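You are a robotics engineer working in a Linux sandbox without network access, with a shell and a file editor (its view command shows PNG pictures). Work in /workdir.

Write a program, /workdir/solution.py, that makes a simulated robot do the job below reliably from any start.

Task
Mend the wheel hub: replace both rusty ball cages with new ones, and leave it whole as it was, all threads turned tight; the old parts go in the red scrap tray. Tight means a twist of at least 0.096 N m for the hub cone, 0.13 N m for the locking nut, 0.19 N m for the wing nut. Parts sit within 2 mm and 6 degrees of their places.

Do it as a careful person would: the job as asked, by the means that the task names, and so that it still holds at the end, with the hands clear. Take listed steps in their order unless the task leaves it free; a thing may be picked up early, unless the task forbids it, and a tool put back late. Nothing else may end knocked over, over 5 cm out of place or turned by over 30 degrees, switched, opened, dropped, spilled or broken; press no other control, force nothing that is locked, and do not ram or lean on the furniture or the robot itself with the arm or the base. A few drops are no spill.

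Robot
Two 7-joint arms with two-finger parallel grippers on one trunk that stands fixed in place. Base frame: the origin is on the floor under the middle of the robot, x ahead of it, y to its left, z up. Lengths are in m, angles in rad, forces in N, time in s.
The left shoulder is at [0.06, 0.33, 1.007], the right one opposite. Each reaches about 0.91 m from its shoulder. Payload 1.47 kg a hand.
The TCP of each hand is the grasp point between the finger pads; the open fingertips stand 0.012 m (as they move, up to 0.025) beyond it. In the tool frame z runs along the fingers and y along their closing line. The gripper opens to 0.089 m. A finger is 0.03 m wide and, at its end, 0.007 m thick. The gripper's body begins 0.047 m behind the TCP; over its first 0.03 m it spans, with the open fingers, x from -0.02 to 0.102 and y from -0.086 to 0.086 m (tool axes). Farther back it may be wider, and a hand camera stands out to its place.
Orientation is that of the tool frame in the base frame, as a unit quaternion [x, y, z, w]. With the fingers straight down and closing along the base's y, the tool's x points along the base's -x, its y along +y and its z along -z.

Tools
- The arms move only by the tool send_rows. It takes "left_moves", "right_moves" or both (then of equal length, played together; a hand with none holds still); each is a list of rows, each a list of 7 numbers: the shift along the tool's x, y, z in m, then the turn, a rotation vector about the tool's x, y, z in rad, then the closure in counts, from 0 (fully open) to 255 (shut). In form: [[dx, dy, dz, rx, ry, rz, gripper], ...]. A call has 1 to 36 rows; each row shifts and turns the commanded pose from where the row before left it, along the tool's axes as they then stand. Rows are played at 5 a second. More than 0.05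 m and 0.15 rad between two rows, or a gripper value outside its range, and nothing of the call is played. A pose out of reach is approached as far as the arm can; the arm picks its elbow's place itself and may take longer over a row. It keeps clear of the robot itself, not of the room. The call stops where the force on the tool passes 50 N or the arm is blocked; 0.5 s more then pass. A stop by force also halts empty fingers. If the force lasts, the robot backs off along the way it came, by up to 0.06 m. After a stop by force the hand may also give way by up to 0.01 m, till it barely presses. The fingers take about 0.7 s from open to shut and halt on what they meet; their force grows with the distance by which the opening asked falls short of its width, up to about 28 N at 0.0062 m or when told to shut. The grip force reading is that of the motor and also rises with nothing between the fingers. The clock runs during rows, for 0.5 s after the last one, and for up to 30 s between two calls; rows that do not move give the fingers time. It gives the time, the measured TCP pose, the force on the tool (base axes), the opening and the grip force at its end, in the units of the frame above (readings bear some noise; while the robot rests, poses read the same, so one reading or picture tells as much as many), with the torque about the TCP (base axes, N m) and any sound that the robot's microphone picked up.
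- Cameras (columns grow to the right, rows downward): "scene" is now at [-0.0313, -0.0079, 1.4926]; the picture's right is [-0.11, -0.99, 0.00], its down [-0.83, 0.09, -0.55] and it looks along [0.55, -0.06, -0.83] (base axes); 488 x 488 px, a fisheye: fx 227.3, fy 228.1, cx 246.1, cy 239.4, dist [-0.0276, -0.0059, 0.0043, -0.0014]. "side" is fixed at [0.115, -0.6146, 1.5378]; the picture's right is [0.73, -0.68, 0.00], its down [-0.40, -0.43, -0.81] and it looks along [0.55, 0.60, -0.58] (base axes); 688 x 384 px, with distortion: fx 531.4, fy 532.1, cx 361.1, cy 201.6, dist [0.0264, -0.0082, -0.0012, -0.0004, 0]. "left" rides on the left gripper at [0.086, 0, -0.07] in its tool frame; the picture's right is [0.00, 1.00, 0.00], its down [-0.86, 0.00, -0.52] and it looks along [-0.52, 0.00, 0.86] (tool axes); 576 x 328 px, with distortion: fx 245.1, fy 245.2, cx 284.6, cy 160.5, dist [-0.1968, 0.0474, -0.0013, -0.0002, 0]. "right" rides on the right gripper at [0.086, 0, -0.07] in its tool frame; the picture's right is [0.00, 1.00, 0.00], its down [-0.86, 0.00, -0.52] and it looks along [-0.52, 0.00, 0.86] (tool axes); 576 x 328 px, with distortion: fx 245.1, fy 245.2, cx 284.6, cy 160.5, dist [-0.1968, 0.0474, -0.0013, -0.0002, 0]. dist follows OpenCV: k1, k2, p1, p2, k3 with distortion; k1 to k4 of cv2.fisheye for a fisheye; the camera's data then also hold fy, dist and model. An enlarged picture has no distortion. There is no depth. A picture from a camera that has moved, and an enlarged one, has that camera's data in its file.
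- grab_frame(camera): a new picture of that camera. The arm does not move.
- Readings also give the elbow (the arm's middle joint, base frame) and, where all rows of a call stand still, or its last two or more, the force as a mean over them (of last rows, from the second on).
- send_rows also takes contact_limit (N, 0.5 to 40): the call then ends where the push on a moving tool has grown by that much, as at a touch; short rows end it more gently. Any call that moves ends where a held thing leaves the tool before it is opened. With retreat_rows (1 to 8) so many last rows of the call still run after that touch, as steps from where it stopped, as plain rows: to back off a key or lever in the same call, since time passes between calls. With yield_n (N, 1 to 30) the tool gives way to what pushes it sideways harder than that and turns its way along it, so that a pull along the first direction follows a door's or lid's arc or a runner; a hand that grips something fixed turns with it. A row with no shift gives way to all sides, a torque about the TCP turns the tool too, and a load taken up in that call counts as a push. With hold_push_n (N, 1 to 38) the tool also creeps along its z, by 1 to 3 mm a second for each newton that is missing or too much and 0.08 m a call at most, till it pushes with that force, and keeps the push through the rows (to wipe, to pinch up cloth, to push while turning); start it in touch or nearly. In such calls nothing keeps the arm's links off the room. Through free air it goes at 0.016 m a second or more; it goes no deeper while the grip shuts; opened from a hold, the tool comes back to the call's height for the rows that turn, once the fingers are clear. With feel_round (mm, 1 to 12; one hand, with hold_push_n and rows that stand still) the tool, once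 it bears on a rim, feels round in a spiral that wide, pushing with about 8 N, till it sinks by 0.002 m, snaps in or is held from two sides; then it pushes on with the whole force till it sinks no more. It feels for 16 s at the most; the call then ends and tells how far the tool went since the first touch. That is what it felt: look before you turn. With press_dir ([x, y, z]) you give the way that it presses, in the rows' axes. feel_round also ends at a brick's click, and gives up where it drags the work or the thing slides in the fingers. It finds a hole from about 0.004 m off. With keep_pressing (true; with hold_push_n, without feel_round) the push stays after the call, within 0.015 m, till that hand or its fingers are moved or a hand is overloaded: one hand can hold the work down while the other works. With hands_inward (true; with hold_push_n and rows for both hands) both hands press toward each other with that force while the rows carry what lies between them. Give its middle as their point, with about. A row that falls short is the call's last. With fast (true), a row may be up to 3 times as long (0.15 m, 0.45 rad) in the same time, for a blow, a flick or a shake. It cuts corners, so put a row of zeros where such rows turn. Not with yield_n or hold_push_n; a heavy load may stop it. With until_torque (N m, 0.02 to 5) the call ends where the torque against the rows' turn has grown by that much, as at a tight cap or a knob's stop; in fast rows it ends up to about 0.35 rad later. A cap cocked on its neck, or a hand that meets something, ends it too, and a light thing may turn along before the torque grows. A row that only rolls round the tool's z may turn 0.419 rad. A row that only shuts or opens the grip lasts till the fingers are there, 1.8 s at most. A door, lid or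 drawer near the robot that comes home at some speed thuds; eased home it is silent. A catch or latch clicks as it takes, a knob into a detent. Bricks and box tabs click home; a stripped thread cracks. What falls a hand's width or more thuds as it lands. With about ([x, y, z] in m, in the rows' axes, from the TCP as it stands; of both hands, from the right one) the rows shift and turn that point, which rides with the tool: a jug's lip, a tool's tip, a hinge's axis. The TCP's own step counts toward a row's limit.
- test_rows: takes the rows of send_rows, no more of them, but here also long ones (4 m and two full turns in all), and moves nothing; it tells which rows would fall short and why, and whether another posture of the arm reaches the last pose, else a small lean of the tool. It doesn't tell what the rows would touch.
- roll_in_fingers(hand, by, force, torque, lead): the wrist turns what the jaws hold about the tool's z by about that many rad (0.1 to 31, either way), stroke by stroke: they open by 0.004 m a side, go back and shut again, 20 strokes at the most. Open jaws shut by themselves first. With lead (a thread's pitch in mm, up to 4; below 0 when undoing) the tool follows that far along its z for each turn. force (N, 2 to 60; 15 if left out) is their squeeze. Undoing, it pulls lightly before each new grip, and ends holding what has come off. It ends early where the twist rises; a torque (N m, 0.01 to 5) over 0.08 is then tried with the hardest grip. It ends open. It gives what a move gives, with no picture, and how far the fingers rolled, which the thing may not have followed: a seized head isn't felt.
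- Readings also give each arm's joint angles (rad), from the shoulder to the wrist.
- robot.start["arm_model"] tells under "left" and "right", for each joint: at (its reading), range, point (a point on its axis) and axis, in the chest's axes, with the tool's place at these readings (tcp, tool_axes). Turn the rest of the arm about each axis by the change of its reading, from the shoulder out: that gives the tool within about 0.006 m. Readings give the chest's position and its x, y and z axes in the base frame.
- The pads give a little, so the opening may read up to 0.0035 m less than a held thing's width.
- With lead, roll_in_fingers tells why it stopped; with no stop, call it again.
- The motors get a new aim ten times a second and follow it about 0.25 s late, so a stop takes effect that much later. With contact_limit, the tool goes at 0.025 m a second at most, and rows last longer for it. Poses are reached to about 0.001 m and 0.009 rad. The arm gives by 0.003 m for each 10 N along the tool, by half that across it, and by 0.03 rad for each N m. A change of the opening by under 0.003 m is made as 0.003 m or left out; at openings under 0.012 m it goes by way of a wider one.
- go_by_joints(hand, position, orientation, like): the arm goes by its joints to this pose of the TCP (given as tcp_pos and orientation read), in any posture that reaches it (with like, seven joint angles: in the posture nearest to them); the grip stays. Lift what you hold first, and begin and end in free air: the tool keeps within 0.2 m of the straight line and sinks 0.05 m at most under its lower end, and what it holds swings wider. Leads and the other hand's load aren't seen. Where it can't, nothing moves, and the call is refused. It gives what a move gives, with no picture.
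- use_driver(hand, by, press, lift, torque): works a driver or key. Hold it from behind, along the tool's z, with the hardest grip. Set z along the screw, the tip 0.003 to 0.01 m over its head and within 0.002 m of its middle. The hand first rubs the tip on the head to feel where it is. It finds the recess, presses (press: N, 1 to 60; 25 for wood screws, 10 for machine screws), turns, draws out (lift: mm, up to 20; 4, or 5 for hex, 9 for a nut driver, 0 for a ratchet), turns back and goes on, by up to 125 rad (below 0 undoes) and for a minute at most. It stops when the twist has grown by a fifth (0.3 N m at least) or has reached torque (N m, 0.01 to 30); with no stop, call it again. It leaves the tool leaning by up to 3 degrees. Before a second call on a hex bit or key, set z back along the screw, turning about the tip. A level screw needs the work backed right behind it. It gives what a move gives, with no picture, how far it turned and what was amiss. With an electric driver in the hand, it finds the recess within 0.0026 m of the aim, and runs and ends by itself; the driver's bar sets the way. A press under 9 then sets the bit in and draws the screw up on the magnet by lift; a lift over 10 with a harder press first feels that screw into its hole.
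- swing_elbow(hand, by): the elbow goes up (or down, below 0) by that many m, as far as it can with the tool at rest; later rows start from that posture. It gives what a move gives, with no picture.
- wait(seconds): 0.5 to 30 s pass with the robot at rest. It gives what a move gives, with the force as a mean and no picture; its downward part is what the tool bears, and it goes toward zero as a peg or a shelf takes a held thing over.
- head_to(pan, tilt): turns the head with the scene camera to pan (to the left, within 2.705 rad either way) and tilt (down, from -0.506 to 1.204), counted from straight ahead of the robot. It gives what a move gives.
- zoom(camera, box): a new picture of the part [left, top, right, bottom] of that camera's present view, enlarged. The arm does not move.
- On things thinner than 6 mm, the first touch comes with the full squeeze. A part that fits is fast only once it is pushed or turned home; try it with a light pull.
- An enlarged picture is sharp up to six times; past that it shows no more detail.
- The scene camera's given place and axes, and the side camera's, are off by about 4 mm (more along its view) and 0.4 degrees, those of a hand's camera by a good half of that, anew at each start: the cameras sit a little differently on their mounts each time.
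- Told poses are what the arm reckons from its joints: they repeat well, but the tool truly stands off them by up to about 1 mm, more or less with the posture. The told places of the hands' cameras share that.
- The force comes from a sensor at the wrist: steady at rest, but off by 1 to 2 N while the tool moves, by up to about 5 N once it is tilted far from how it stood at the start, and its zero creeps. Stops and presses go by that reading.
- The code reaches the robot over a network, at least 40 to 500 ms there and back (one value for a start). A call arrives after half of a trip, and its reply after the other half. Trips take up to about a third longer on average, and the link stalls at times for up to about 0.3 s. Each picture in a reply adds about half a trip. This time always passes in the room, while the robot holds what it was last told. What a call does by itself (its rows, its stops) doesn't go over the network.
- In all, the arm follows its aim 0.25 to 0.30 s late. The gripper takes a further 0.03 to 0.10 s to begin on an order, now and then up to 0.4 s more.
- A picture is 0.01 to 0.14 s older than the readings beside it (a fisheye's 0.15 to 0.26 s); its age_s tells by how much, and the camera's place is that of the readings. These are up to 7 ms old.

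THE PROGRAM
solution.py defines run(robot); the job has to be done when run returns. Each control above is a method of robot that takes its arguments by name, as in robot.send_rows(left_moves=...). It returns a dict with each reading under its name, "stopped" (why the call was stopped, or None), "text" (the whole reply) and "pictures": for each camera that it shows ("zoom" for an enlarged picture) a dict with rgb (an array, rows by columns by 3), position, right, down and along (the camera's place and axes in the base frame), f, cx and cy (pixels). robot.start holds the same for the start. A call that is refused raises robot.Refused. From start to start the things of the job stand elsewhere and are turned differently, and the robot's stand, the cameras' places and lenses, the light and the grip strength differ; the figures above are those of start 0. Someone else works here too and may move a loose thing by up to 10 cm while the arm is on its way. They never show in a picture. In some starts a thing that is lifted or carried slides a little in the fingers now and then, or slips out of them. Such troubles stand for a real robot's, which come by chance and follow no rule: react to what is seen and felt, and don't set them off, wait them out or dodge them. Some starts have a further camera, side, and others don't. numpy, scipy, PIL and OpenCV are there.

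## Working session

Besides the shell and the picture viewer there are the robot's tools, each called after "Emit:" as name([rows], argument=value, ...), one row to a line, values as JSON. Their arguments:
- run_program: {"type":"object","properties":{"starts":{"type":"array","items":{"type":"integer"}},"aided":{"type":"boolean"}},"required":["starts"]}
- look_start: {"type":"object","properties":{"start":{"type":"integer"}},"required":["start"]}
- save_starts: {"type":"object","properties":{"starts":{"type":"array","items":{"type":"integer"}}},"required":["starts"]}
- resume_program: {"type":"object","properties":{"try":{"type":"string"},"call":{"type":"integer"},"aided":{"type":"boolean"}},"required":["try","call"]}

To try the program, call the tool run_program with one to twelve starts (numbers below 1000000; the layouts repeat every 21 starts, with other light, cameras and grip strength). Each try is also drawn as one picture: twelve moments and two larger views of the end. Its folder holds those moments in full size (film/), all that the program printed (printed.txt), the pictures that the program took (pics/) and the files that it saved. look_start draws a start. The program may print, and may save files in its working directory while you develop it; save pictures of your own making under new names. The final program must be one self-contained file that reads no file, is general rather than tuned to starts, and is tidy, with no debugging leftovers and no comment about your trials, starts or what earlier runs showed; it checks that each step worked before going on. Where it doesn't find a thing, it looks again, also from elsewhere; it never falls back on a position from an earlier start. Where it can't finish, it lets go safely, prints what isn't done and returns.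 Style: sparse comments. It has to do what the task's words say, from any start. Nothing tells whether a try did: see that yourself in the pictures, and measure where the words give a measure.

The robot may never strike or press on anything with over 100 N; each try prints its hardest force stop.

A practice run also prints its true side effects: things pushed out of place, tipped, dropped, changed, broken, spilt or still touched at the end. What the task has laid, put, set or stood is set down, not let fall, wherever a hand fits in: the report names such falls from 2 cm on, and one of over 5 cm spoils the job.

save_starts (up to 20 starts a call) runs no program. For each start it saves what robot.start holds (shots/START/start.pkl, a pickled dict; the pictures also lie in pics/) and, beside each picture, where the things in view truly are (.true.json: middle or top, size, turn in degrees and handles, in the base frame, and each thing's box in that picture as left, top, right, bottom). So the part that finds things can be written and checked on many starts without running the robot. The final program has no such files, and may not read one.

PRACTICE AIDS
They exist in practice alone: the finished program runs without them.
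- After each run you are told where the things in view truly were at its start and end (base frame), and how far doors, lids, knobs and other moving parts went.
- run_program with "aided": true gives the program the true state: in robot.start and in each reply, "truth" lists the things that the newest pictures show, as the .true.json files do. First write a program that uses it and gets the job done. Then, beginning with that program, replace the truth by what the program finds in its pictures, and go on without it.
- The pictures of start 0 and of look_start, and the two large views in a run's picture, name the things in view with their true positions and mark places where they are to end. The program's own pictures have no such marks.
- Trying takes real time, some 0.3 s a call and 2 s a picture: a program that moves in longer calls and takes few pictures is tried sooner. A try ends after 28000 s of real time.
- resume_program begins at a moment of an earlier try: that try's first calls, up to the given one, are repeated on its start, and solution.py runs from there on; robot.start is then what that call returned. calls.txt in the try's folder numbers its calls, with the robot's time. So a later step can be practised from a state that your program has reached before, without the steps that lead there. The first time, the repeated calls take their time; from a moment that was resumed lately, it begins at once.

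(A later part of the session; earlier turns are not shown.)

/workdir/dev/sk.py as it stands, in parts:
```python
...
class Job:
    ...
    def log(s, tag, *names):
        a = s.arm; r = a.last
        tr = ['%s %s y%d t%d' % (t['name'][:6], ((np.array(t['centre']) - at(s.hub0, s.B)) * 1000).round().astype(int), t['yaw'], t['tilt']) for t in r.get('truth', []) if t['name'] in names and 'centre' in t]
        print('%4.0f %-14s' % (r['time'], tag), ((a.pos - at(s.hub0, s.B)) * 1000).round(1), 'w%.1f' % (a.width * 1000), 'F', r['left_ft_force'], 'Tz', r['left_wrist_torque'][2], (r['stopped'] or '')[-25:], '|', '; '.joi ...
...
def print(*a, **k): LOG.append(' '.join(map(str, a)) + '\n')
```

```bash
cd /workdir && cat dev/lib0.py dev/rect.py dev/pk.py; ls runs/020_start3 | head -100; cat runs/020_start3/log.txt | head -120
```

```text
import numpy as np, cv2, pickle
from scipy.spatial.transform import Rotation as Rot

DOWN = Rot.from_quat([0, 1, 0, 0])

def down(yaw=0.0, pitch=0.0):
    return Rot.from_euler('z', yaw) * DOWN * Rot.from_euler('y', pitch)

class Bot:
    def __init__(s, robot):
        s.r = robot; s.last = robot.start; s.grip = {'left': 0, 'right': 0}; s.n = 0
    def call(s, name, **k):
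        r = getattr(s.r, name)(**k)
        if 'left_tcp_pos' in r: s.last = r
        return r
    def pose(s, h):
        return np.array(s.last[h + '_tcp_pos']), Rot.from_quat(s.last[h + '_orientation'])
    def rows(s, h, p, R, step=0.045, rstep=0.14, grip=None, start=None):
        p0, R0 = start or s.pose(h)
        p = np.array(p, float)
        rv = (R0.inv() * R).as_rotvec()
        n = int(max(1, np.ceil(np.linalg.norm(p - p0) / step), np.ceil(np.linalg.norm(rv) / rstep)))
        g = s.grip[h] if grip is None else grip
        out = []
        for i in range(n):
            Ri = R0 * Rot.from_rotvec(rv * i / n)
            out.append([*map(float, Ri.inv().apply((p - p0) / n)), *map(float, rv / n), int(g)])
        return out
    def move(s, h, p, R=None, step=0.045, rstep=0.14, grip=None, **k):
        R = s.pose(h)[1] if R is None else R
        rows = s.rows(h, p, R, step, rstep, grip)
        if grip is not None: s.grip[h] = grip
        for i in range(0, len(rows), 36):
            r = s.call('send_rows', **{h + '_moves': rows[i:i + 36]}, **k)
            if r['stopped']: break
        return r
    def save(s, name, pic):
        cv2.imwrite(name + '.png', pic['rgb'][:, :, ::-1])
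        pickle.dump(pic, open(name + '.pkl', 'wb'))

def project(pic, P):
    P = np.atleast_2d(P) - pic['position']
    c = np.stack([P @ pic['right'], P @ pic['down'], P @ pic['along']], -1)
    x, y = c[:, 0] / c[:, 2], c[:, 1] / c[:, 2]
    d = pic.get('dist')
    if d is not None and pic.get('model') == 'fisheye':
        r = np.hypot(x, y); t = np.arctan(r)
        k = t * (1 + d[0]*t**2 + d[1]*t**4 + d[2]*t**6 + d[3]*t**8) / np.maximum(r, 1e-9)
        x, y = x * k, y * k
    elif d is not None:
        r2 = x*x + y*y; k = 1 + d[0]*r2 + d[1]*r2**2 + d[4]*r2**3
        x, y = x*k + 2*d[2]*x*y + d[3]*(r2 + 2*x*x), y*k + d[2]*(r2 + 2*y*y) + 2*d[3]*x*y
    return np.stack([pic['f'] * x + pic['cx'], pic.get('fy', pic['f']) * y + pic['cy']], -1)

def zoomat(b, cam, P, half, name, full=True):
    pic = b.call('grab_frame', camera=cam)['pictures'][cam]
    if full: b.save(name + '_full', pic)
    H, W = pic['rgb'].shape[:2]
    u, v = project(pic, P)[0]
    hw = half * W / H
    u = np.clip(u, hw, W - hw); v = np.clip(v, half, H - half)
    r = b.call('zoom', camera=cam, box=[int(u - hw), int(v - half), int(u + hw), int(v + half)])
    z = r['pictures']['zoom']; b.save(name, z)
    pass
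    return z

CAM_P = np.array([0.086, 0, -0.07])
CAM_A = np.array([-0.5175, 0, 0.8557])
def cam_pose(c, target):
    a = np.array(target, float) - c; a /= np.linalg.norm(a)
    yaw = np.arctan2(a[1], a[0]); pitch = np.arccos(-a[2]) - np.arcsin(0.5175)
    R = down(yaw, -pitch)
    return np.array(c) - R.apply(CAM_P), R
def show(b, h, tag=''):
    r = b.last
    p, R = b.pose(h)
    z = R.apply([0, 0, 1]); x = R.apply([-1, 0, 0])
    print(tag, 't=%.1f' % r['time'], p.round(4), 'z', z.round(4), 'yaw %.3f' % np.arctan2(x[1], x[0]), 'F', r[h + '_ft_force'], 'T', r[h + '_wrist_torque'], 'w', r[h + '_gripper_width'], 'g', r[h + '_grip_force'], 'q7', r[h + '_joint angles'][6], r['stopped'], flush=True)
def truth(b, *names):
    for t in b.last.get('truth', []):
        if t['name'] in names and 'centre' in t: print('   ', t['name'], t['centre'], t['yaw'], t['tilt'])
import sys, pickle, numpy as np, cv2
sys.path.insert(0,'/workdir/dev')
from lib0 import project
def vert(pic, c, zr, w=0.04, res=0.0001):
    """picture resampled on the vertical plane through c that faces the camera"""
    d=np.array(c[:2])-pic['position'][:2]; d/=np.linalg.norm(d)
    e=np.array([d[1],-d[0],0])
    us=np.arange(-w,w,res); zs=np.arange(zr[1],zr[0],-res)
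    U,Z=np.meshgrid(us,zs)
    P=np.array([c[0],c[1],0])+U[...,None]*e+Z[...,None]*np.array([0,0,1.])
    uv=project(pic,P.reshape(-1,3)).reshape(*U.shape,2).astype(np.float32)
    im=cv2.remap(pic['rgb'][:,:,::-1].copy(),uv[...,0],uv[...,1],cv2.INTER_CUBIC)
    im=np.clip((im/255.)**0.6*255,0,255).astype(np.uint8)
    for z in np.arange(np.ceil(zr[0]*200)/200,zr[1],0.005):
        y=int(round((zr[1]-z)/res)); cv2.line(im,(0,y),(25,y),(0,255,0),1); cv2.putText(im,'%.3f'%z,(27,y+4),0,0.4,(0,255,0),1)
    for u in np.arange(-w,w,0.005):
        x=int(round((u+w)/res)); cv2.line(im,(x,0),(x,12),(0,255,0),1)
    return im
def flat(pic, c, z, w=0.04, res=0.0001, h=None):
    h=h or w
    X,Y=np.meshgrid(np.arange(h,-h,-res),np.arange(w,-w,-res),indexing='ij')
    P=np.stack([c[0]+X,c[1]+Y,np.full_like(X,z)],-1)
    uv=project(pic,P.reshape(-1,3)).reshape(*X.shape,2).astype(np.float32)
    return cv2.remap(pic['rgb'][:,:,::-1].copy(),uv[...,0],uv[...,1],cv2.INTER_CUBIC)
L=lambda f: pickle.load(open(f,'rb'))
import sys, pickle, cv2, numpy as np, glob
def pm(files, out, n=3, gamma=0.7, scale=1):
    ims=[]
    for f in files:
        im=pickle.load(open(f,'rb'))['rgb'][:,:,::-1]
        im=np.clip((im/255.)**gamma*255,0,255).astype(np.uint8)
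        if scale!=1: im=cv2.resize(im,None,fx=scale,fy=scale,interpolation=cv2.INTER_AREA if scale<1 else cv2.INTER_CUBIC)
        cv2.putText(im,f.split('start')[-1][:-4],(4,16),0,0.5,(0,255,255),1); ims.append(im)
    H=max(i.shape[0] for i in ims); W=max(i.shape[1] for i in ims)
    ims=[cv2.copyMakeBorder(i,0,H-i.shape[0],0,W-i.shape[1],0) for i in ims]
    while len(ims)%n: ims.append(np.zeros_like(ims[0]))
    cv2.imwrite(out,np.vstack([np.hstack(ims[i:i+n]) for i in range(0,len(ims),n)]))
if __name__=='__main__':
    pm(sys.argv[3:],'/tmp/v/m.png',int(sys.argv[1]),scale=float(sys.argv[2]))
calls.txt
film
film.png
log.txt
p00_start.pkl
p01_over1.pkl
p02_over2.pkl
p03_cal0.pkl
p04_wing0.pkl
p05_cal1.pkl
p06_wing1.pkl
p07_cal2.pkl
p08_wing2.pkl
p09_cal3.pkl
p10_wing3.pkl
p11_wing.pkl
p12_held_wing.pkl
p13_parked_wing.pkl
p14_lock.pkl
p15_held_lock.pkl
p16_parked_lock.pkl
p17_held_dust.pkl
p18_parked_dust.pkl
p19_hub .pkl
p20_held_hub .pkl
p21_parked_hub .pkl
p22_upper.pkl
p23_held_rusty.pkl
p24_tray.pkl
p25_tray_after.pkl
p26_shell.pkl
p27_held_hub .pkl
p28_parked_hub .pkl
p29_lower.pkl
p30_held_rusty.pkl
p31_tray.pkl
p32_tray_after.pkl
p33_bare.pkl
p34_new0.pkl
p35_onto_new .pkl
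p36_lower_new.pkl
p37_fetch_hub .pkl
p38_fetchf_hub .pkl
p39_onto_hub .pkl
p40_shell_on.pkl
p41_new1.pkl
p42_onto_new .pkl
p43_upper_new.pkl
p44_fetch_hub .pkl
p45_fetchf_hub .pkl
p46_onto_hub .pkl
p47_done_hub .pkl
p48_fetch_dust.pkl
p49_fetchf_dust.pkl
p50_onto_dust.pkl
p51_fetch_lock.pkl
p52_fetchf_lock.pkl
p53_onto_lock.pkl
p54_done_lock.pkl
p55_fetch_wing.pkl
p56_fetchf_wing.pkl
p57_onto_wing.pkl
p58_done_wing.pkl
p59_end.pkl
pics
printed.txt
solution.py
  32 axle top       [  0.1  -0.1 202.2] w0.0 F [0.1, 0.2, 0.6] Tz 0.01 far along as the tool got | 
B 0.7589413601349979
  45 grip wing      [ -0.1   0.2 180.4] w18.9 F [-0.7, -0.2, 0.0] Tz 0.0  | wing n [  0   0 166] y-90 t0
  46  break         [ -0.4   0.5 180.2] w18.9 F [-0.4, 0.1, 0.3] Tz -0.07  | wing n [  0   0 166] y-90 t0
 146  off 6.47      [ -0.3   0.  189.1] w18.9 F [0.0, -0.5, 0.0] Tz 0.0  | wing n [  0   0 174] y58 t0
hub [-0.38  0.2 ] [0.08717798 0.1       ]
 151 held           [ -0.2   0.  214.4] w18.9 F [0.4, -0.4, -0.1] Tz 0.0  | wing n [  0   0 200] y-121 t0
 155 over           [-114.5   60.    37.6] w18.9 F [-0.1, -0.3, 0.0] Tz 0.0  | wing n [-115   60   23] y166 t0
 158 set -0.1       [-113.9   59.8   26.4] w18.9 F [-0.2, -0.8, 0.4] Tz 0.01 far along as the tool got | wing n [-114   60   12] y166 t0
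 161 parked         [-115.3   60.1   71.2] w30.9 F [0.0, -0.7, -0.3] Tz 0.01  | wing n [-114   60   11] y166 t0
 171 grip lock      [ -0.7   0.  171.8] w16.8 F [-0.1, -0.9, 0.2] Tz 0.0  | lockin [  0   0 150] y-90 t0
 172  break         [ -0.7  -0.1 171.9] w17.2 F [-0.2, -0.3, 0.3] Tz -0.14  | lockin [  0   0 150] y-82 t0
 243  off 6.72      [ -0.6   0.9 180.3] w16.8 F [-0.1, -0.5, 0.1] Tz 0.01  | lockin [  0   0 159] y167 t0
 249 held           [ -0.4   0.6 215.1] w16.8 F [0.2, -0.2, -0.2] Tz 0.01  | lockin [  0   0 193] y-132 t0
 252 over           [-115.3    0.4   38.7] w16.8 F [0.3, -0.4, 0.1] Tz 0.01  | lockin [-115    0   17] y-144 t0
 255 set -0.2       [-115.5    0.    25.8] w16.8 F [-0.3, -0.3, 0.2] Tz 0.0 far along as the tool got | lockin [-115    0    4] y-144 t0
 258 parked         [-116.1    0.6   70. ] w29.2 F [-0.3, -0.4, -0.2] Tz 0.01  | lockin [-115    0    4] y-144 t0
 265 grip shield    [ -0.1   0.  159.4] w34.9 F [-0.1, -0.6, -0.1] Tz 0.0  | dust s [  0   0 139] y-89 t0
 268 held           [ -0.4  -0.2 214.8] w34.9 F [-0.3, -0.3, -0.4] Tz 0.0  | dust s [ -1  -1 195] y-90 t0
 271 over           [-114.7  -59.5   37.6] w34.9 F [-0.4, -0.2, 0.1] Tz 0.01  | dust s [-115  -60   17] y-89 t0
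 274 set 0.3        [-114.6  -59.9   26.3] w34.9 F [-0.3, -0.3, 0.2] Tz 0.01 far along as the tool got | dust s [-115  -60    6] y-90 t0
 277 parked         [-114.6  -59.8   71.4] w46.0 F [0.0, -0.3, 0.1] Tz 0.01  | dust s [-115  -60    6] y-90 t0
 284 grip hub       [ -0.7   0.2 159.9] w17.2 F [-0.1, -0.6, 0.4] Tz 0.03  | hub co [  0   0 135] y-89 t0
 285  break         [ -0.8   0.2 159.9] w17.2 F [-1.4, -2.0, 0.3] Tz -0.15  | hub co [  0   0 135] y-82 t0
 336  off 5.05      [ -0.5   0.5 167. ] w17.2 F [-0.1, -0.1, -0.5] Tz 0.0  | hub co [  0   0 141] y-73 t0
 342 held           [  0.1   1.  214.5] w17.2 F [0.3, -0.1, -0.2] Tz 0.0  | hub co [  0   1 189] y-12 t0
 346 over           [-35.1 200.6  43.1] w17.2 F [-0.3, -0.1, 0.3] Tz 0.0  | hub co [-35 200  17] y-8 t0
 348 set 1.3        [-34.7 200.1  32.8] w17.2 F [-0.2, -0.2, 0.4] Tz 0.0 far along as the tool got | hub co [-35 200   7] y-8 t0
 351 parked         [-34.8 199.9  78.5] w29.2 F [0.0, 0.0, 0.1] Tz -0.01  | hub co [-34 200   7] y-8 t0
 370 rim -0.5       [-14.9   3.5 149.7] w29.2 F [-1.2, 0.2, 0.1] Tz 0.04 far along as the tool got | 
 372 grip upper     [-15.3   3.2 150.4] w25.2 F [-1.7, 0.3, 1.6] Tz 0.04  | rusty  [  0   0 127] y-89 t0
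 379 tray           [ -12.6 -212.9  148.3] w25.2 F [-0.6, 0.7, -0.3] Tz 0.0  | rusty  [  -8 -216  121] y-108 t20; red sc [  -4 -197   12] y-65 t0
 384 in tray        [ -13.1 -212.7   41.4] w25.2 F [-0.6, 0.4, -0.2] Tz 0.02  | rusty  [  -7 -217   15] y-108 t20
 387 left           [ -13.1 -212.5  141.2] w35.9 F [-0.5, 0.6, -0.3] Tz 0.0  | rusty  [  -8 -216    7] y-107 t0
 407 grip shell     [ -7.4  -0.3 127.9] w51.7 F [-0.4, 0.9, 2.1] Tz -0.04  | hub sh [ 0  0 91] y-90 t0
 414 held           [ -6.7   0.4 262.6] w51.7 F [-0.4, 0.8, -1.4] Tz -0.07  | hub sh [  1   1 226] y-90 t0
 418 over           [-35.2 279.7  83. ] w51.7 F [-0.5, 0.8, -1.3] Tz -0.07  | hub sh [-28 282  46] y-78 t0
 420 set 0.4        [-35.4 279.3  72.8] w51.7 F [-0.1, 0.7, -0.3] Tz -0.05 far along as the tool got | hub sh [-28 281  36] y-77 t0
 423 parked         [-36.5 279.  102.3] w63.6 F [-0.8, 0.5, -0.6] Tz -0.05  | hub sh [-28 281  36] y-78 t0
 432 down           [-10.   -0.1  73. ] w39.7 F [-0.4, 0.8, 0.1] Tz -0.06  | 
 436 grip lower     [-9.5 -0.2 72. ] w25.6 F [-0.1, 0.9, -0.2] Tz -0.07  | rusty  [ 0  0 55] y-90 t0; rusty  [  -8 -216    7] y-107 t0
 443 held           [ -9.    0.5 208.5] w25.6 F [-0.4, 0.8, -0.3] Tz -0.06  | rusty  [  1   1 191] y-90 t0; rusty  [  -8 -216    7] y-107 t0
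 446 tray           [ -13.7 -175.6  114.6] w25.6 F [-0.3, 0.8, 0.1] Tz -0.03  | rusty  [ -10 -176   95] y-105 t18; rusty  [  -8 -216    7] y-107 t0; red sc [  -4 -197   12] y-65 t0
 451 in tray        [ -14.2 -175.5   36.1] w25.6 F [-0.4, 0.8, 0.2] Tz -0.02  | rusty  [ -10 -177   17] y-105 t18; rusty  [  -8 -216    7] y-107 t0
 454 left           [ -14.2 -175.2  106.2] w35.7 F [0.0, 0.8, 0.3] Tz -0.04  | rusty  [ -12 -177    7] y-107 t0; rusty  [  -8 -216    7] y-107 t0
 461 new            [-114.6 -208.1   79. ] w39.7 F [-0.4, 1.0, 0.0] Tz -0.07  | new ba [-105 -150   15] y-90 t0; new ba [-105 -210   15] y-90 t0
 465 down           [-114.6 -208.5   34.1] w39.7 F [-0.1, 0.9, 0.1] Tz -0.06  | 
 472 grip new       [-114.  -207.4   31.6] w25.2 F [-0.4, 0.7, 0.0] Tz -0.04  | new ba [-105 -150   15] y-90 t0; new ba [-105 -210   15] y-90 t0
 481 above 1        [ -9.3  -0.5 201.2] w25.2 F [-0.4, 0.8, -0.1] Tz -0.06  | new ba [-105 -150   15] y-90 t0; new ba [  0   0 185] y-73 t0
 491 seated -0.3    [-9.4 -0.7 71.8] w25.2 F [-1.3, 1.4, 2.7] Tz -0.06  | new ba [-105 -150   15] y-90 t0; new ba [ 0  0 55] y-73 t0
 493 lower new      [ -9.5  -0.7 109.7] w39.3 F [-0.4, 1.1, -0.2] Tz -0.09  | new ba [-105 -150   15] y-90 t0; new ba [ 0  0 55] y-73 t0
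 498 fetch          [-35.6 280.  117.8] w65.1 F [-0.2, 0.7, -0.9] Tz -0.05  | hub sh [-28 281  36] y-78 t0
 506 grip           [-35.5 279.   72.6] w51.7 F [-0.2, 0.7, -0.4] Tz -0.05  | hub sh [-28 281  36] y-78 t0
 519 above 3        [ -6.4  -0.9 253.8] w51.7 F [-0.2, 0.6, -1.3] Tz -0.05  | hub sh [  2  -1 217] y-90 t0
 529 seated 0.4     [ -6.2  -1.2 128. ] w51.7 F [-0.1, 0.7, 0.1] Tz -0.02 far along as the tool got | hub sh [ 1 -1 91] y-90 t1
 533 shell on       [ -7.1  -0.4 219.6] w65.5 F [-0.3, 0.7, -0.5] Tz -0.05  | new ba [-105 -150   15] y-90 t0; hub sh [ 0 -1 91] y-90 t0; new ba [ 0  0 55] y-73 t0
 537 new            [-105.5 -150.2   84.2] w39.7 F [0.2, 0.5, 0.3] Tz -0.01  | new ba [-105 -150   15] y-90 t0; new ba [ 0  0 55] y-73 t0
 547 grip new       [-105.  -150.    35.6] w26.0 F [-0.1, 0.1, 0.2] Tz -0.01  | new ba [-105 -150   15] y-90 t0; new ba [ 0  0 55] y-73 t0
 553 above 0        [ -0.3   0.5 204.5] w26.0 F [0.4, 0.3, 0.3] Tz 0.0  | new ba [  0   0 184] y-90 t0; new ba [ 0  0 55] y-73 t0
 560 seated 0.8     [ -0.1   0.5 152.4] w26.0 F [0.1, 0.4, 1.1] Tz -0.01 far along as the tool got | new ba [  0   0 132] y-90 t0; new ba [ 0  0 55] y-73 t0
 563 upper new      [ -1.    0.8 219.7] w39.9 F [0.6, 0.4, -0.5] Tz -0.01  | new ba [  0   0 127] y-90 t0; new ba [ 0  0 55] y-73 t0
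 567 fetch          [-33.9 200.1  77.9] w30.9 F [0.5, 0.4, 0.1] Tz -0.01  | hub co [-34 200   7] y-8 t0
 578 grip           [-34.2 200.4  32.7] w16.8 F [0.2, 0.3, 0.4] Tz -0.01  | hub co [-35 200   7] y-8 t0
 596 above 3        [ -0.6   0.6 214.4] w16.8 F [0.1, 0.1, 0.0] Tz -0.01  | hub co [ -1   1 189] y-73 t0
 603 seated -2.9    [  0.   -0.4 163.8] w16.8 F [0.3, 0.3, 0.6] Tz -0.02 far along as the tool got | hub co [  0   0 138] y-73 t0
 640  twist 2.50    [ -0.4   0.5 160.8] w17.2 F [-0.6, -0.3, 0.4] Tz -0.07 e is now the measured one | hub co [  0   0 135] y-65 t0
     torques [0.14, 0.18, 0.39]
 645  tight 3.02    [ -0.4   0.5 160.8] w17.6 F [0.2, -0.3, 0.4] Tz 0.39  | hub co [  0   0 135] y-75 t0
 648  done          [ -0.7   0.1 219.7] w30.4 F [0.9, 0.1, -0.4] Tz -0.02  | hub co [  0   0 135] y-75 t0
 653 fetch          [-114.4  -60.6   71.3] w47.7 F [0.1, 0.1, 0.5] Tz -0.02  | dust s [-114  -60    6] y-90 t0
 664 grip           [-114.2  -59.2   26.5] w34.9 F [0.6, 0.1, 0.4] Tz -0.02  | dust s [-114  -60    6] y-90 t0
 670 above 0        [ -0.3   0.  196.5] w34.9 F [0.3, 0.1, 0.1] Tz -0.02  | dust s [  0   0 176] y-90 t0
 677 seated 0.0     [  0.    0.1 159.5] w34.9 F [0.3, 0.2, 0.4] Tz -0.02 far along as the tool got | dust s [  0   0 139] y-90 t0
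 682 fetch          [-116.9   -0.3   70.4] w30.9 F [0.3, 0.1, -0.1] Tz -0.02  | lockin [-115    0    4] y-144 t0
 687 grip           [-115.7    0.4   26.1] w16.8 F [0.3, 0.1, 0.0] Tz -0.02  | lockin [-115    0    4] y-144 t0
 703 above 3        [ -0.2  -0.1 206.8] w16.8 F [0.3, 0.2, 0.4] Tz -0.02  | lockin [  1  -1 185] y167 t0
 709 seated -0.4    [ -0.8   0.9 177.7] w16.8 F [0.2, 0.5, 0.3] Tz -0.02 far along as the tool got | lockin [  0   0 156] y167 t0
 786  twist 5.83    [ -0.3  -0.3 174.6] w16.8 F [1.0, 0.6, 0.1] Tz -0.12 e is now the measured one | lockin [  0   0 150] y-165 t0
     torques [0.17, 0.12, 0.16, 0.19, 0.17, 0.21, 0.21, 0.26, 0.24, 0.24, 0.23, 0.27, 0.25, 0.27, 0.28, 0.35]
 806  tight 6.07    [ -0.6  -0.2 174.6] w17.2 F [0.2, 0.2, 0.1] Tz 0.35  | lockin [  0   0 150] y147 t0
 808  done          [ -0.9   1.  219.7] w30.4 F [0.3, 0.3, -0.3] Tz -0.03  | lockin [  0   0 150] y147 t0
 815 fetch          [-114.5   59.4   71.5] w33.2 F [0.2, 0.4, 0.0] Tz -0.03  | wing n [-114   60   11] y166 t0
 822 grip           [-113.7   59.7   26.9] w18.9 F [0.3, 0.3, 0.4] Tz -0.03  | wing n [-114   59   12] y166 t0
 832 above 0        [  0.    0.3 207.8] w18.9 F [0.3, 0.3, 0.3] Tz -0.02  | wing n [  0   1 193] y58 t0
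 838 seated 0.2     [ -0.2  -0.4 187.1] w18.9 F [0.2, -0.5, 0.3] Tz -0.03 far along as the tool got | wing n [  0   0 172] y58 t0
 946  twist 5.50    [ -0.4   1.2 182.9] w18.5 F [-0.3, 1.2, 0.2] Tz -0.21 e is now the measured one | wing n [  0   0 166] y71 t0
     torques [0.17, 0.22, 0.21, 0.18, 0.1, 0.1, 0.04, 0.11, 0.21, 0.18, 0.26, 0.29, 0.31, 0.31, 0.62]
 970  tight 6.13    [ -0.8   0.  182.3] w19.1 F [-1.9, 2.0, -0.1] Tz 0.62  | wing n [  0   0 166] y57 t0
 973  done          [ -1.2  -0.8 219.7] w33.2 F [0.5, 0.5, -0.7] Tz -0.03  | wing n [  0   0 166] y57 t0
real 2216.58770942688
```

```bash
cd /workdir && mkdir -p /tmp/v && python dev/pk.py 3 0.85 runs/020_start3/p0[0-4]_*.pkl runs/020_start5/p0[0-3]_*.pkl runs/020_start8/p0[0-2]_*.pkl; python - <<'E'
import pickle
p=pickle.load(open('/workdir/runs/020_start3/p01_over1.pkl','rb'))
for k,v in p.items():
    if k=='rgb': print(k,v.shape)
    elif k=='truth':
        for t in v: print('  ',t)
    else: print(k,v)
p=pickle.load(open('/workdir/runs/020_start3/p03_cal0.pkl','rb'))
for k,v in p.items():
    if k=='rgb': print(k,v.shape)
    elif k!='truth': print(k,v)
E
```

```text
position [0.4459 0.0986 1.1075]
right [-2.3e-03  1.0e+00 -7.0e-04]
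down [0.8563 0.0023 0.5164]
along [ 5.164e-01  5.000e-04 -8.563e-01]
f 245.1
cx 284.6
cy 160.5
fy 245.2
dist [-0.1968  0.0474 -0.0013 -0.0002  0.    ]
model radial
age_s 0.11
rgb (328, 576, 3)
tcp [0.5302 0.1002 1.0392]
quat [-0.001       0.999997    0.001      -0.00199999]
   {'name': 'new ball cage', 'centre': [0.545, 0.05, 0.774], 'size': [0.026, 0.026, 0.006], 'yaw': -90.0, 'tilt': 0, 'foot_top_z': [0.771, 0.777]}
   {'name': 'hub shell', 'centre': [0.65, 0.2, 0.85], 'size': [0.052, 0.052, 0.072], 'yaw': -90.0, 'tilt': 0, 'foot_top_z': [0.814, 0.886]}
   {'name': 'new ball cage', 'centre': [0.545, -0.01, 0.774], 'size': [0.026, 0.026, 0.006], 'yaw': -90.0, 'tilt': 0, 'foot_top_z': [0.771, 0.777]}
   {'name': 'dust shield', 'centre': [0.65, 0.2, 0.898], 'size': [0.035, 0.035, 0.013], 'yaw': -90.0, 'tilt': 0, 'foot_top_z': [0.892, 0.905]}
   {'name': 'locking nut', 'centre': [0.65, 0.2, 0.909], 'size': [0.017, 0.02, 0.008], 'yaw': -90.0, 'tilt': 0, 'foot_top_z': [0.905, 0.913]}
   {'name': 'wing nut', 'centre': [0.65, 0.2, 0.925], 'size': [0.058, 0.019, 0.023], 'yaw': -90.0, 'tilt': 0, 'foot_top_z': [0.913, 0.936]}
   {'name': 'red scrap tray', 'top': [0.646, 0.003, 0.763], 'size': [0.12, 0.09], 'yaw': -65.0}
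   {'name': 'axle jig', 'centre': [0.65, 0.2, 0.848], 'size': [0.14, 0.12, 0.178], 'yaw': -90.0, 'tilt': 0, 'foot_top_z': [0.759, 0.937]}
   {'name': 'red scrap tray', 'centre': [0.646, 0.003, 0.771], 'size': [0.13, 0.1, 0.024], 'yaw': -65.0, 'tilt': 0, 'foot_top_z': [0.759, 0.783]}
   {'name': 'hub board', 'centre': [0.61, 0.2, 0.767], 'size': [0.84, 0.26, 0.035], 'yaw': -90.0, 'tilt': 0, 'foot_top_z': [0.75, 0.785]}
   {'name': 'spare pedal', 'centre': [0.53, -0.505, 0.761], 'size': [0.017, 0.015, 0.033], 'yaw': -4.0, 'tilt': 90, 'foot_top_z': [0.754, 0.768]}
   {'name': 'spare pedal platform', 'centre': [0.526, -0.561, 0.761], 'moves': 'turns', 'axis': [-0.07, -1.0, 0.0], 'pivot': [0.53, -0.5, 0.761], 'now': 0.0, 'shut_open': [0.0, 360.0]}
   {'name': 'box spanner', 'centre': [0.878, 0.152, 0.767], 'size': [0.209, 0.024, 0.064], 'yaw': -72.0, 'tilt': 97, 'foot_top_z': [0.745, 0.79]}
   {'name': 'pliers handle', 'centre': [0.874, 0.06, 0.755], 'moves': 'turns', 'axis': [0.0, 0.0, -1.0], 'pivot': [0.898, 0.055, 0.755], 'now': -0.0, 'shut_open': [-6.0, 32.0]}
   {'name': 'pliers', 'centre': [0.866, 0.056, 0.755], 'size': [0.03, 0.19, 0.011], 'yaw': -90.0, 'tilt': 0, 'foot_top_z': [0.749, 0.761]}
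width 0.0888
position [0.5656 0.1996 1.0481]
right [-0.0031  1.      0.002 ]
down [0.856  0.0017 0.517 ]
along [ 0.517   0.0033 -0.856 ]
f 382.6
cx 291.2
cy 272.8
age_s 0.091
rgb (326, 576, 3)
tcp [0.6497 0.2005 0.9795]
quat [-0.001     0.999999  0.001     0.      ]
width 0.0888
```

View /tmp/v/m.png

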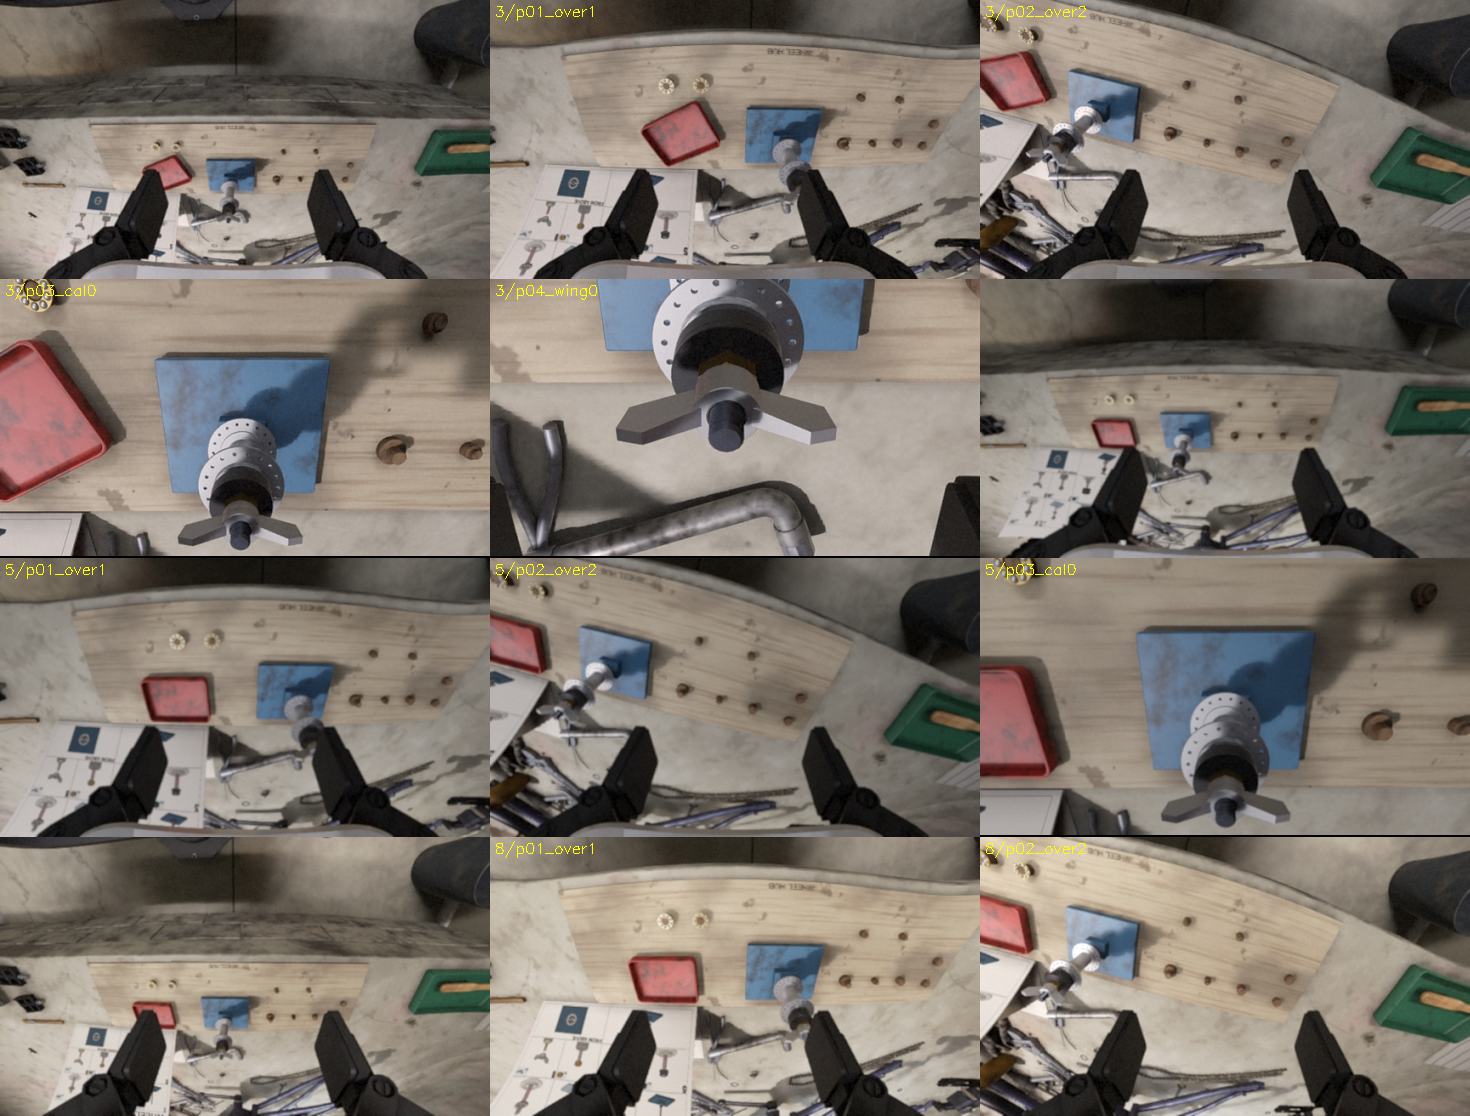

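```bash
cd /workdir && python dev/pk.py 4 0.62 runs/020_start{3,5,8,9}/p*_parked_*.pkl runs/020_start{3,5,8,9}/p*_new0.pkl runs/020_start{3,5,8,9}/p*_new1.pkl
```

```text
(no output)
```

View /tmp/v/m.png

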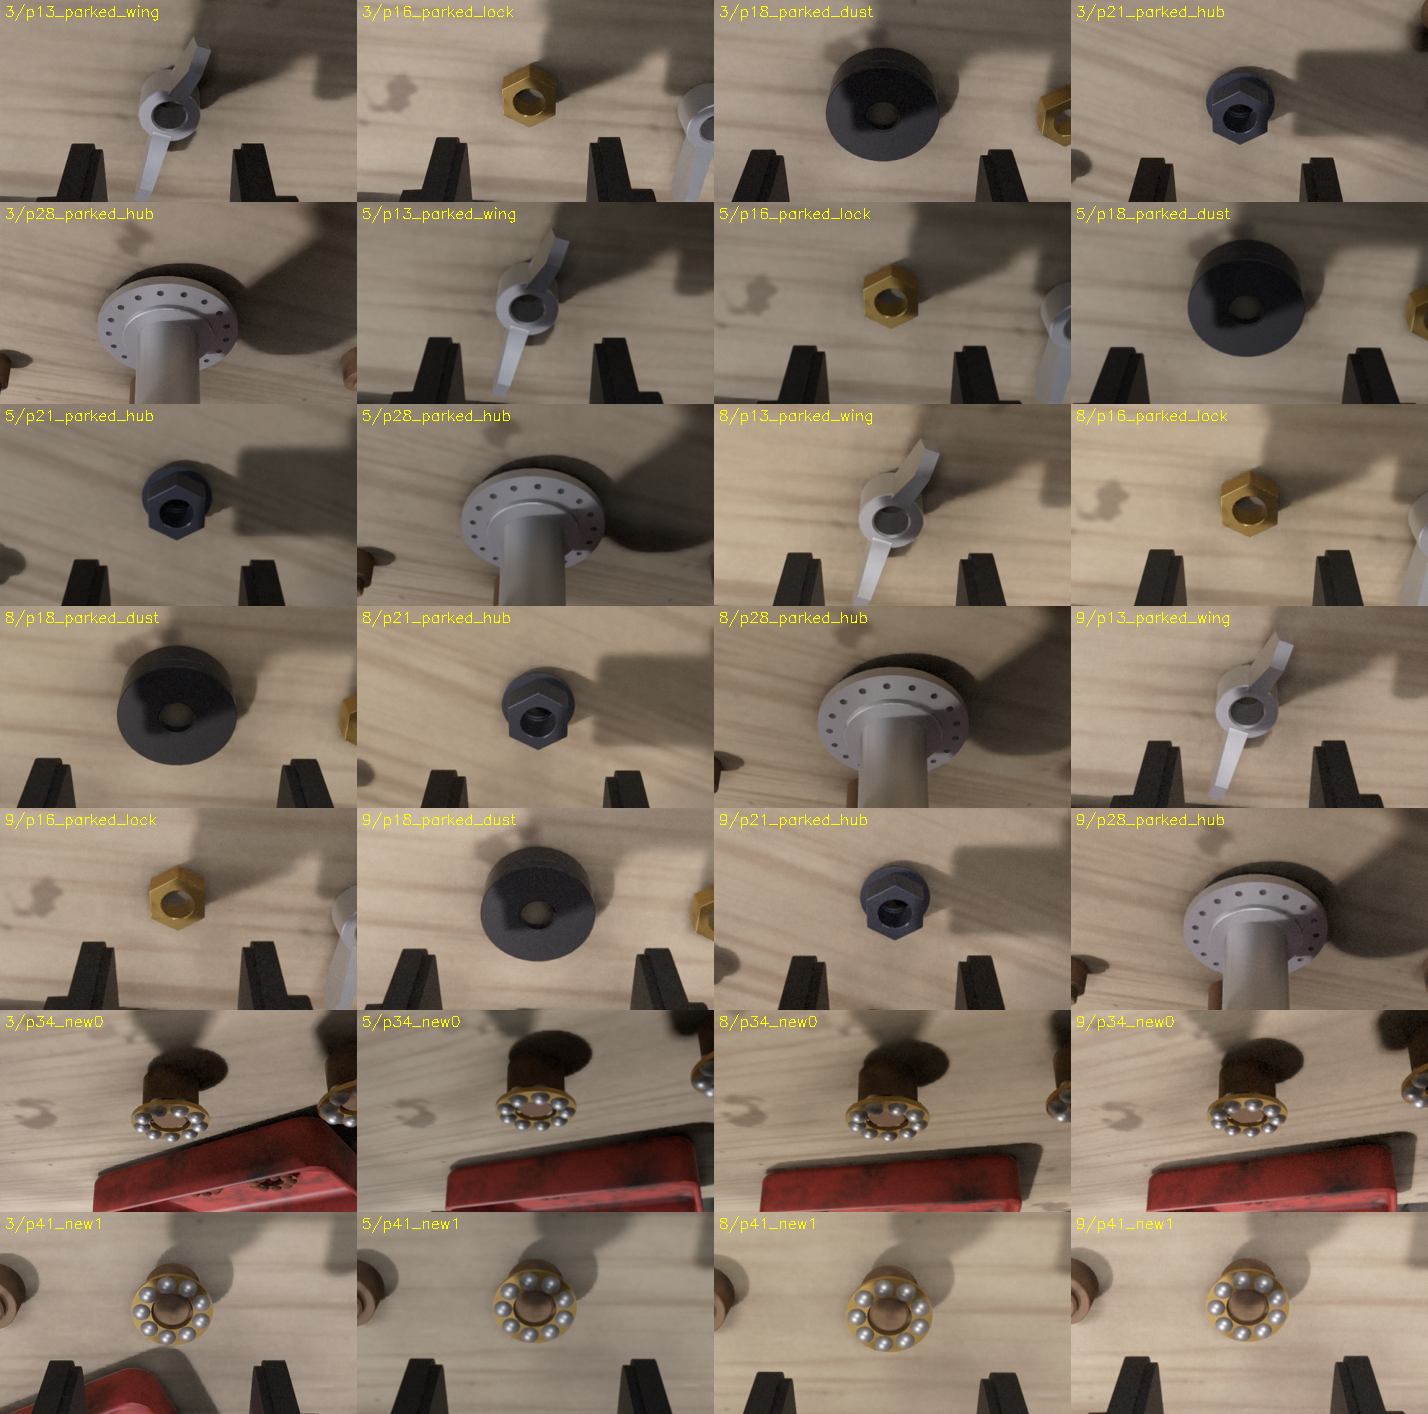

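```bash
cd /workdir && cat > dev/chroma.py <<'E'
import sys,pickle,cv2,numpy as np
def chroma(rgb,s=1.5):
    f=np.log(cv2.GaussianBlur(rgb.astype(np.float32),(0,0),s)+4)
    return f[...,0]-f[...,1], f[...,2]-f[...,1], f[...,1]
if __name__=='__main__':
    out=[]
    for fn in sys.argv[1:]:
        p=pickle.load(open(fn,'rb')); r,b,g=chroma(p['rgb'])
        r0,b0=np.median(r),np.median(b)
        print(fn[-28:], '%.3f %.3f %.2f'%(r0,b0,np.median(g)))
        m=lambda x: cv2.applyColorMap(np.clip(128+x*400,0,255).astype(np.uint8),cv2.COLORMAP_JET)
        out.append(cv2.resize(np.hstack([p['rgb'][:,:,::-1],m(r-r0),m(b-b0)]),(3*250,142),interpolation=cv2.INTER_AREA))
    if len(out)%2: out.append(out[0]*0)
    cv2.imwrite('/tmp/v/m.png',np.vstack([np.hstack(out[i:i+2]) for i in range(0,len(out),2)]))
E
python dev/chroma.py runs/020_start{5,9}/p*_parked_*.pkl runs/020_start{5,9}/p*_new1.pkl runs/020_start{5,9}/p01_*.pkl  runs/020_start{5,9}/p03_*.pkl runs/020_start{5,9}/p32_*.pkl
```

```text
0_start5/p13_parked_wing.pkl 0.125 -0.169 4.49
0_start5/p16_parked_lock.pkl 0.126 -0.169 4.52
0_start5/p18_parked_dust.pkl 0.122 -0.161 4.52
0_start5/p21_parked_hub .pkl 0.131 -0.174 4.48
0_start5/p28_parked_hub .pkl 0.137 -0.176 4.33
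0_start9/p13_parked_wing.pkl 0.163 -0.191 4.76
0_start9/p16_parked_lock.pkl 0.161 -0.191 4.75
0_start9/p18_parked_dust.pkl 0.152 -0.180 4.82
0_start9/p21_parked_hub .pkl 0.172 -0.197 4.74
0_start9/p28_parked_hub .pkl 0.182 -0.203 4.55
runs/020_start5/p41_new1.pkl 0.113 -0.153 4.69
runs/020_start9/p41_new1.pkl 0.144 -0.173 5.00
uns/020_start5/p01_over1.pkl 0.065 -0.092 4.59
uns/020_start9/p01_over1.pkl 0.105 -0.113 4.93
runs/020_start5/p03_cal0.pkl 0.114 -0.144 4.58
runs/020_start9/p03_cal0.pkl 0.142 -0.161 4.92
20_start5/p32_tray_after.pkl 0.099 -0.086 4.53
20_start9/p32_tray_after.pkl 0.129 -0.101 4.63
```

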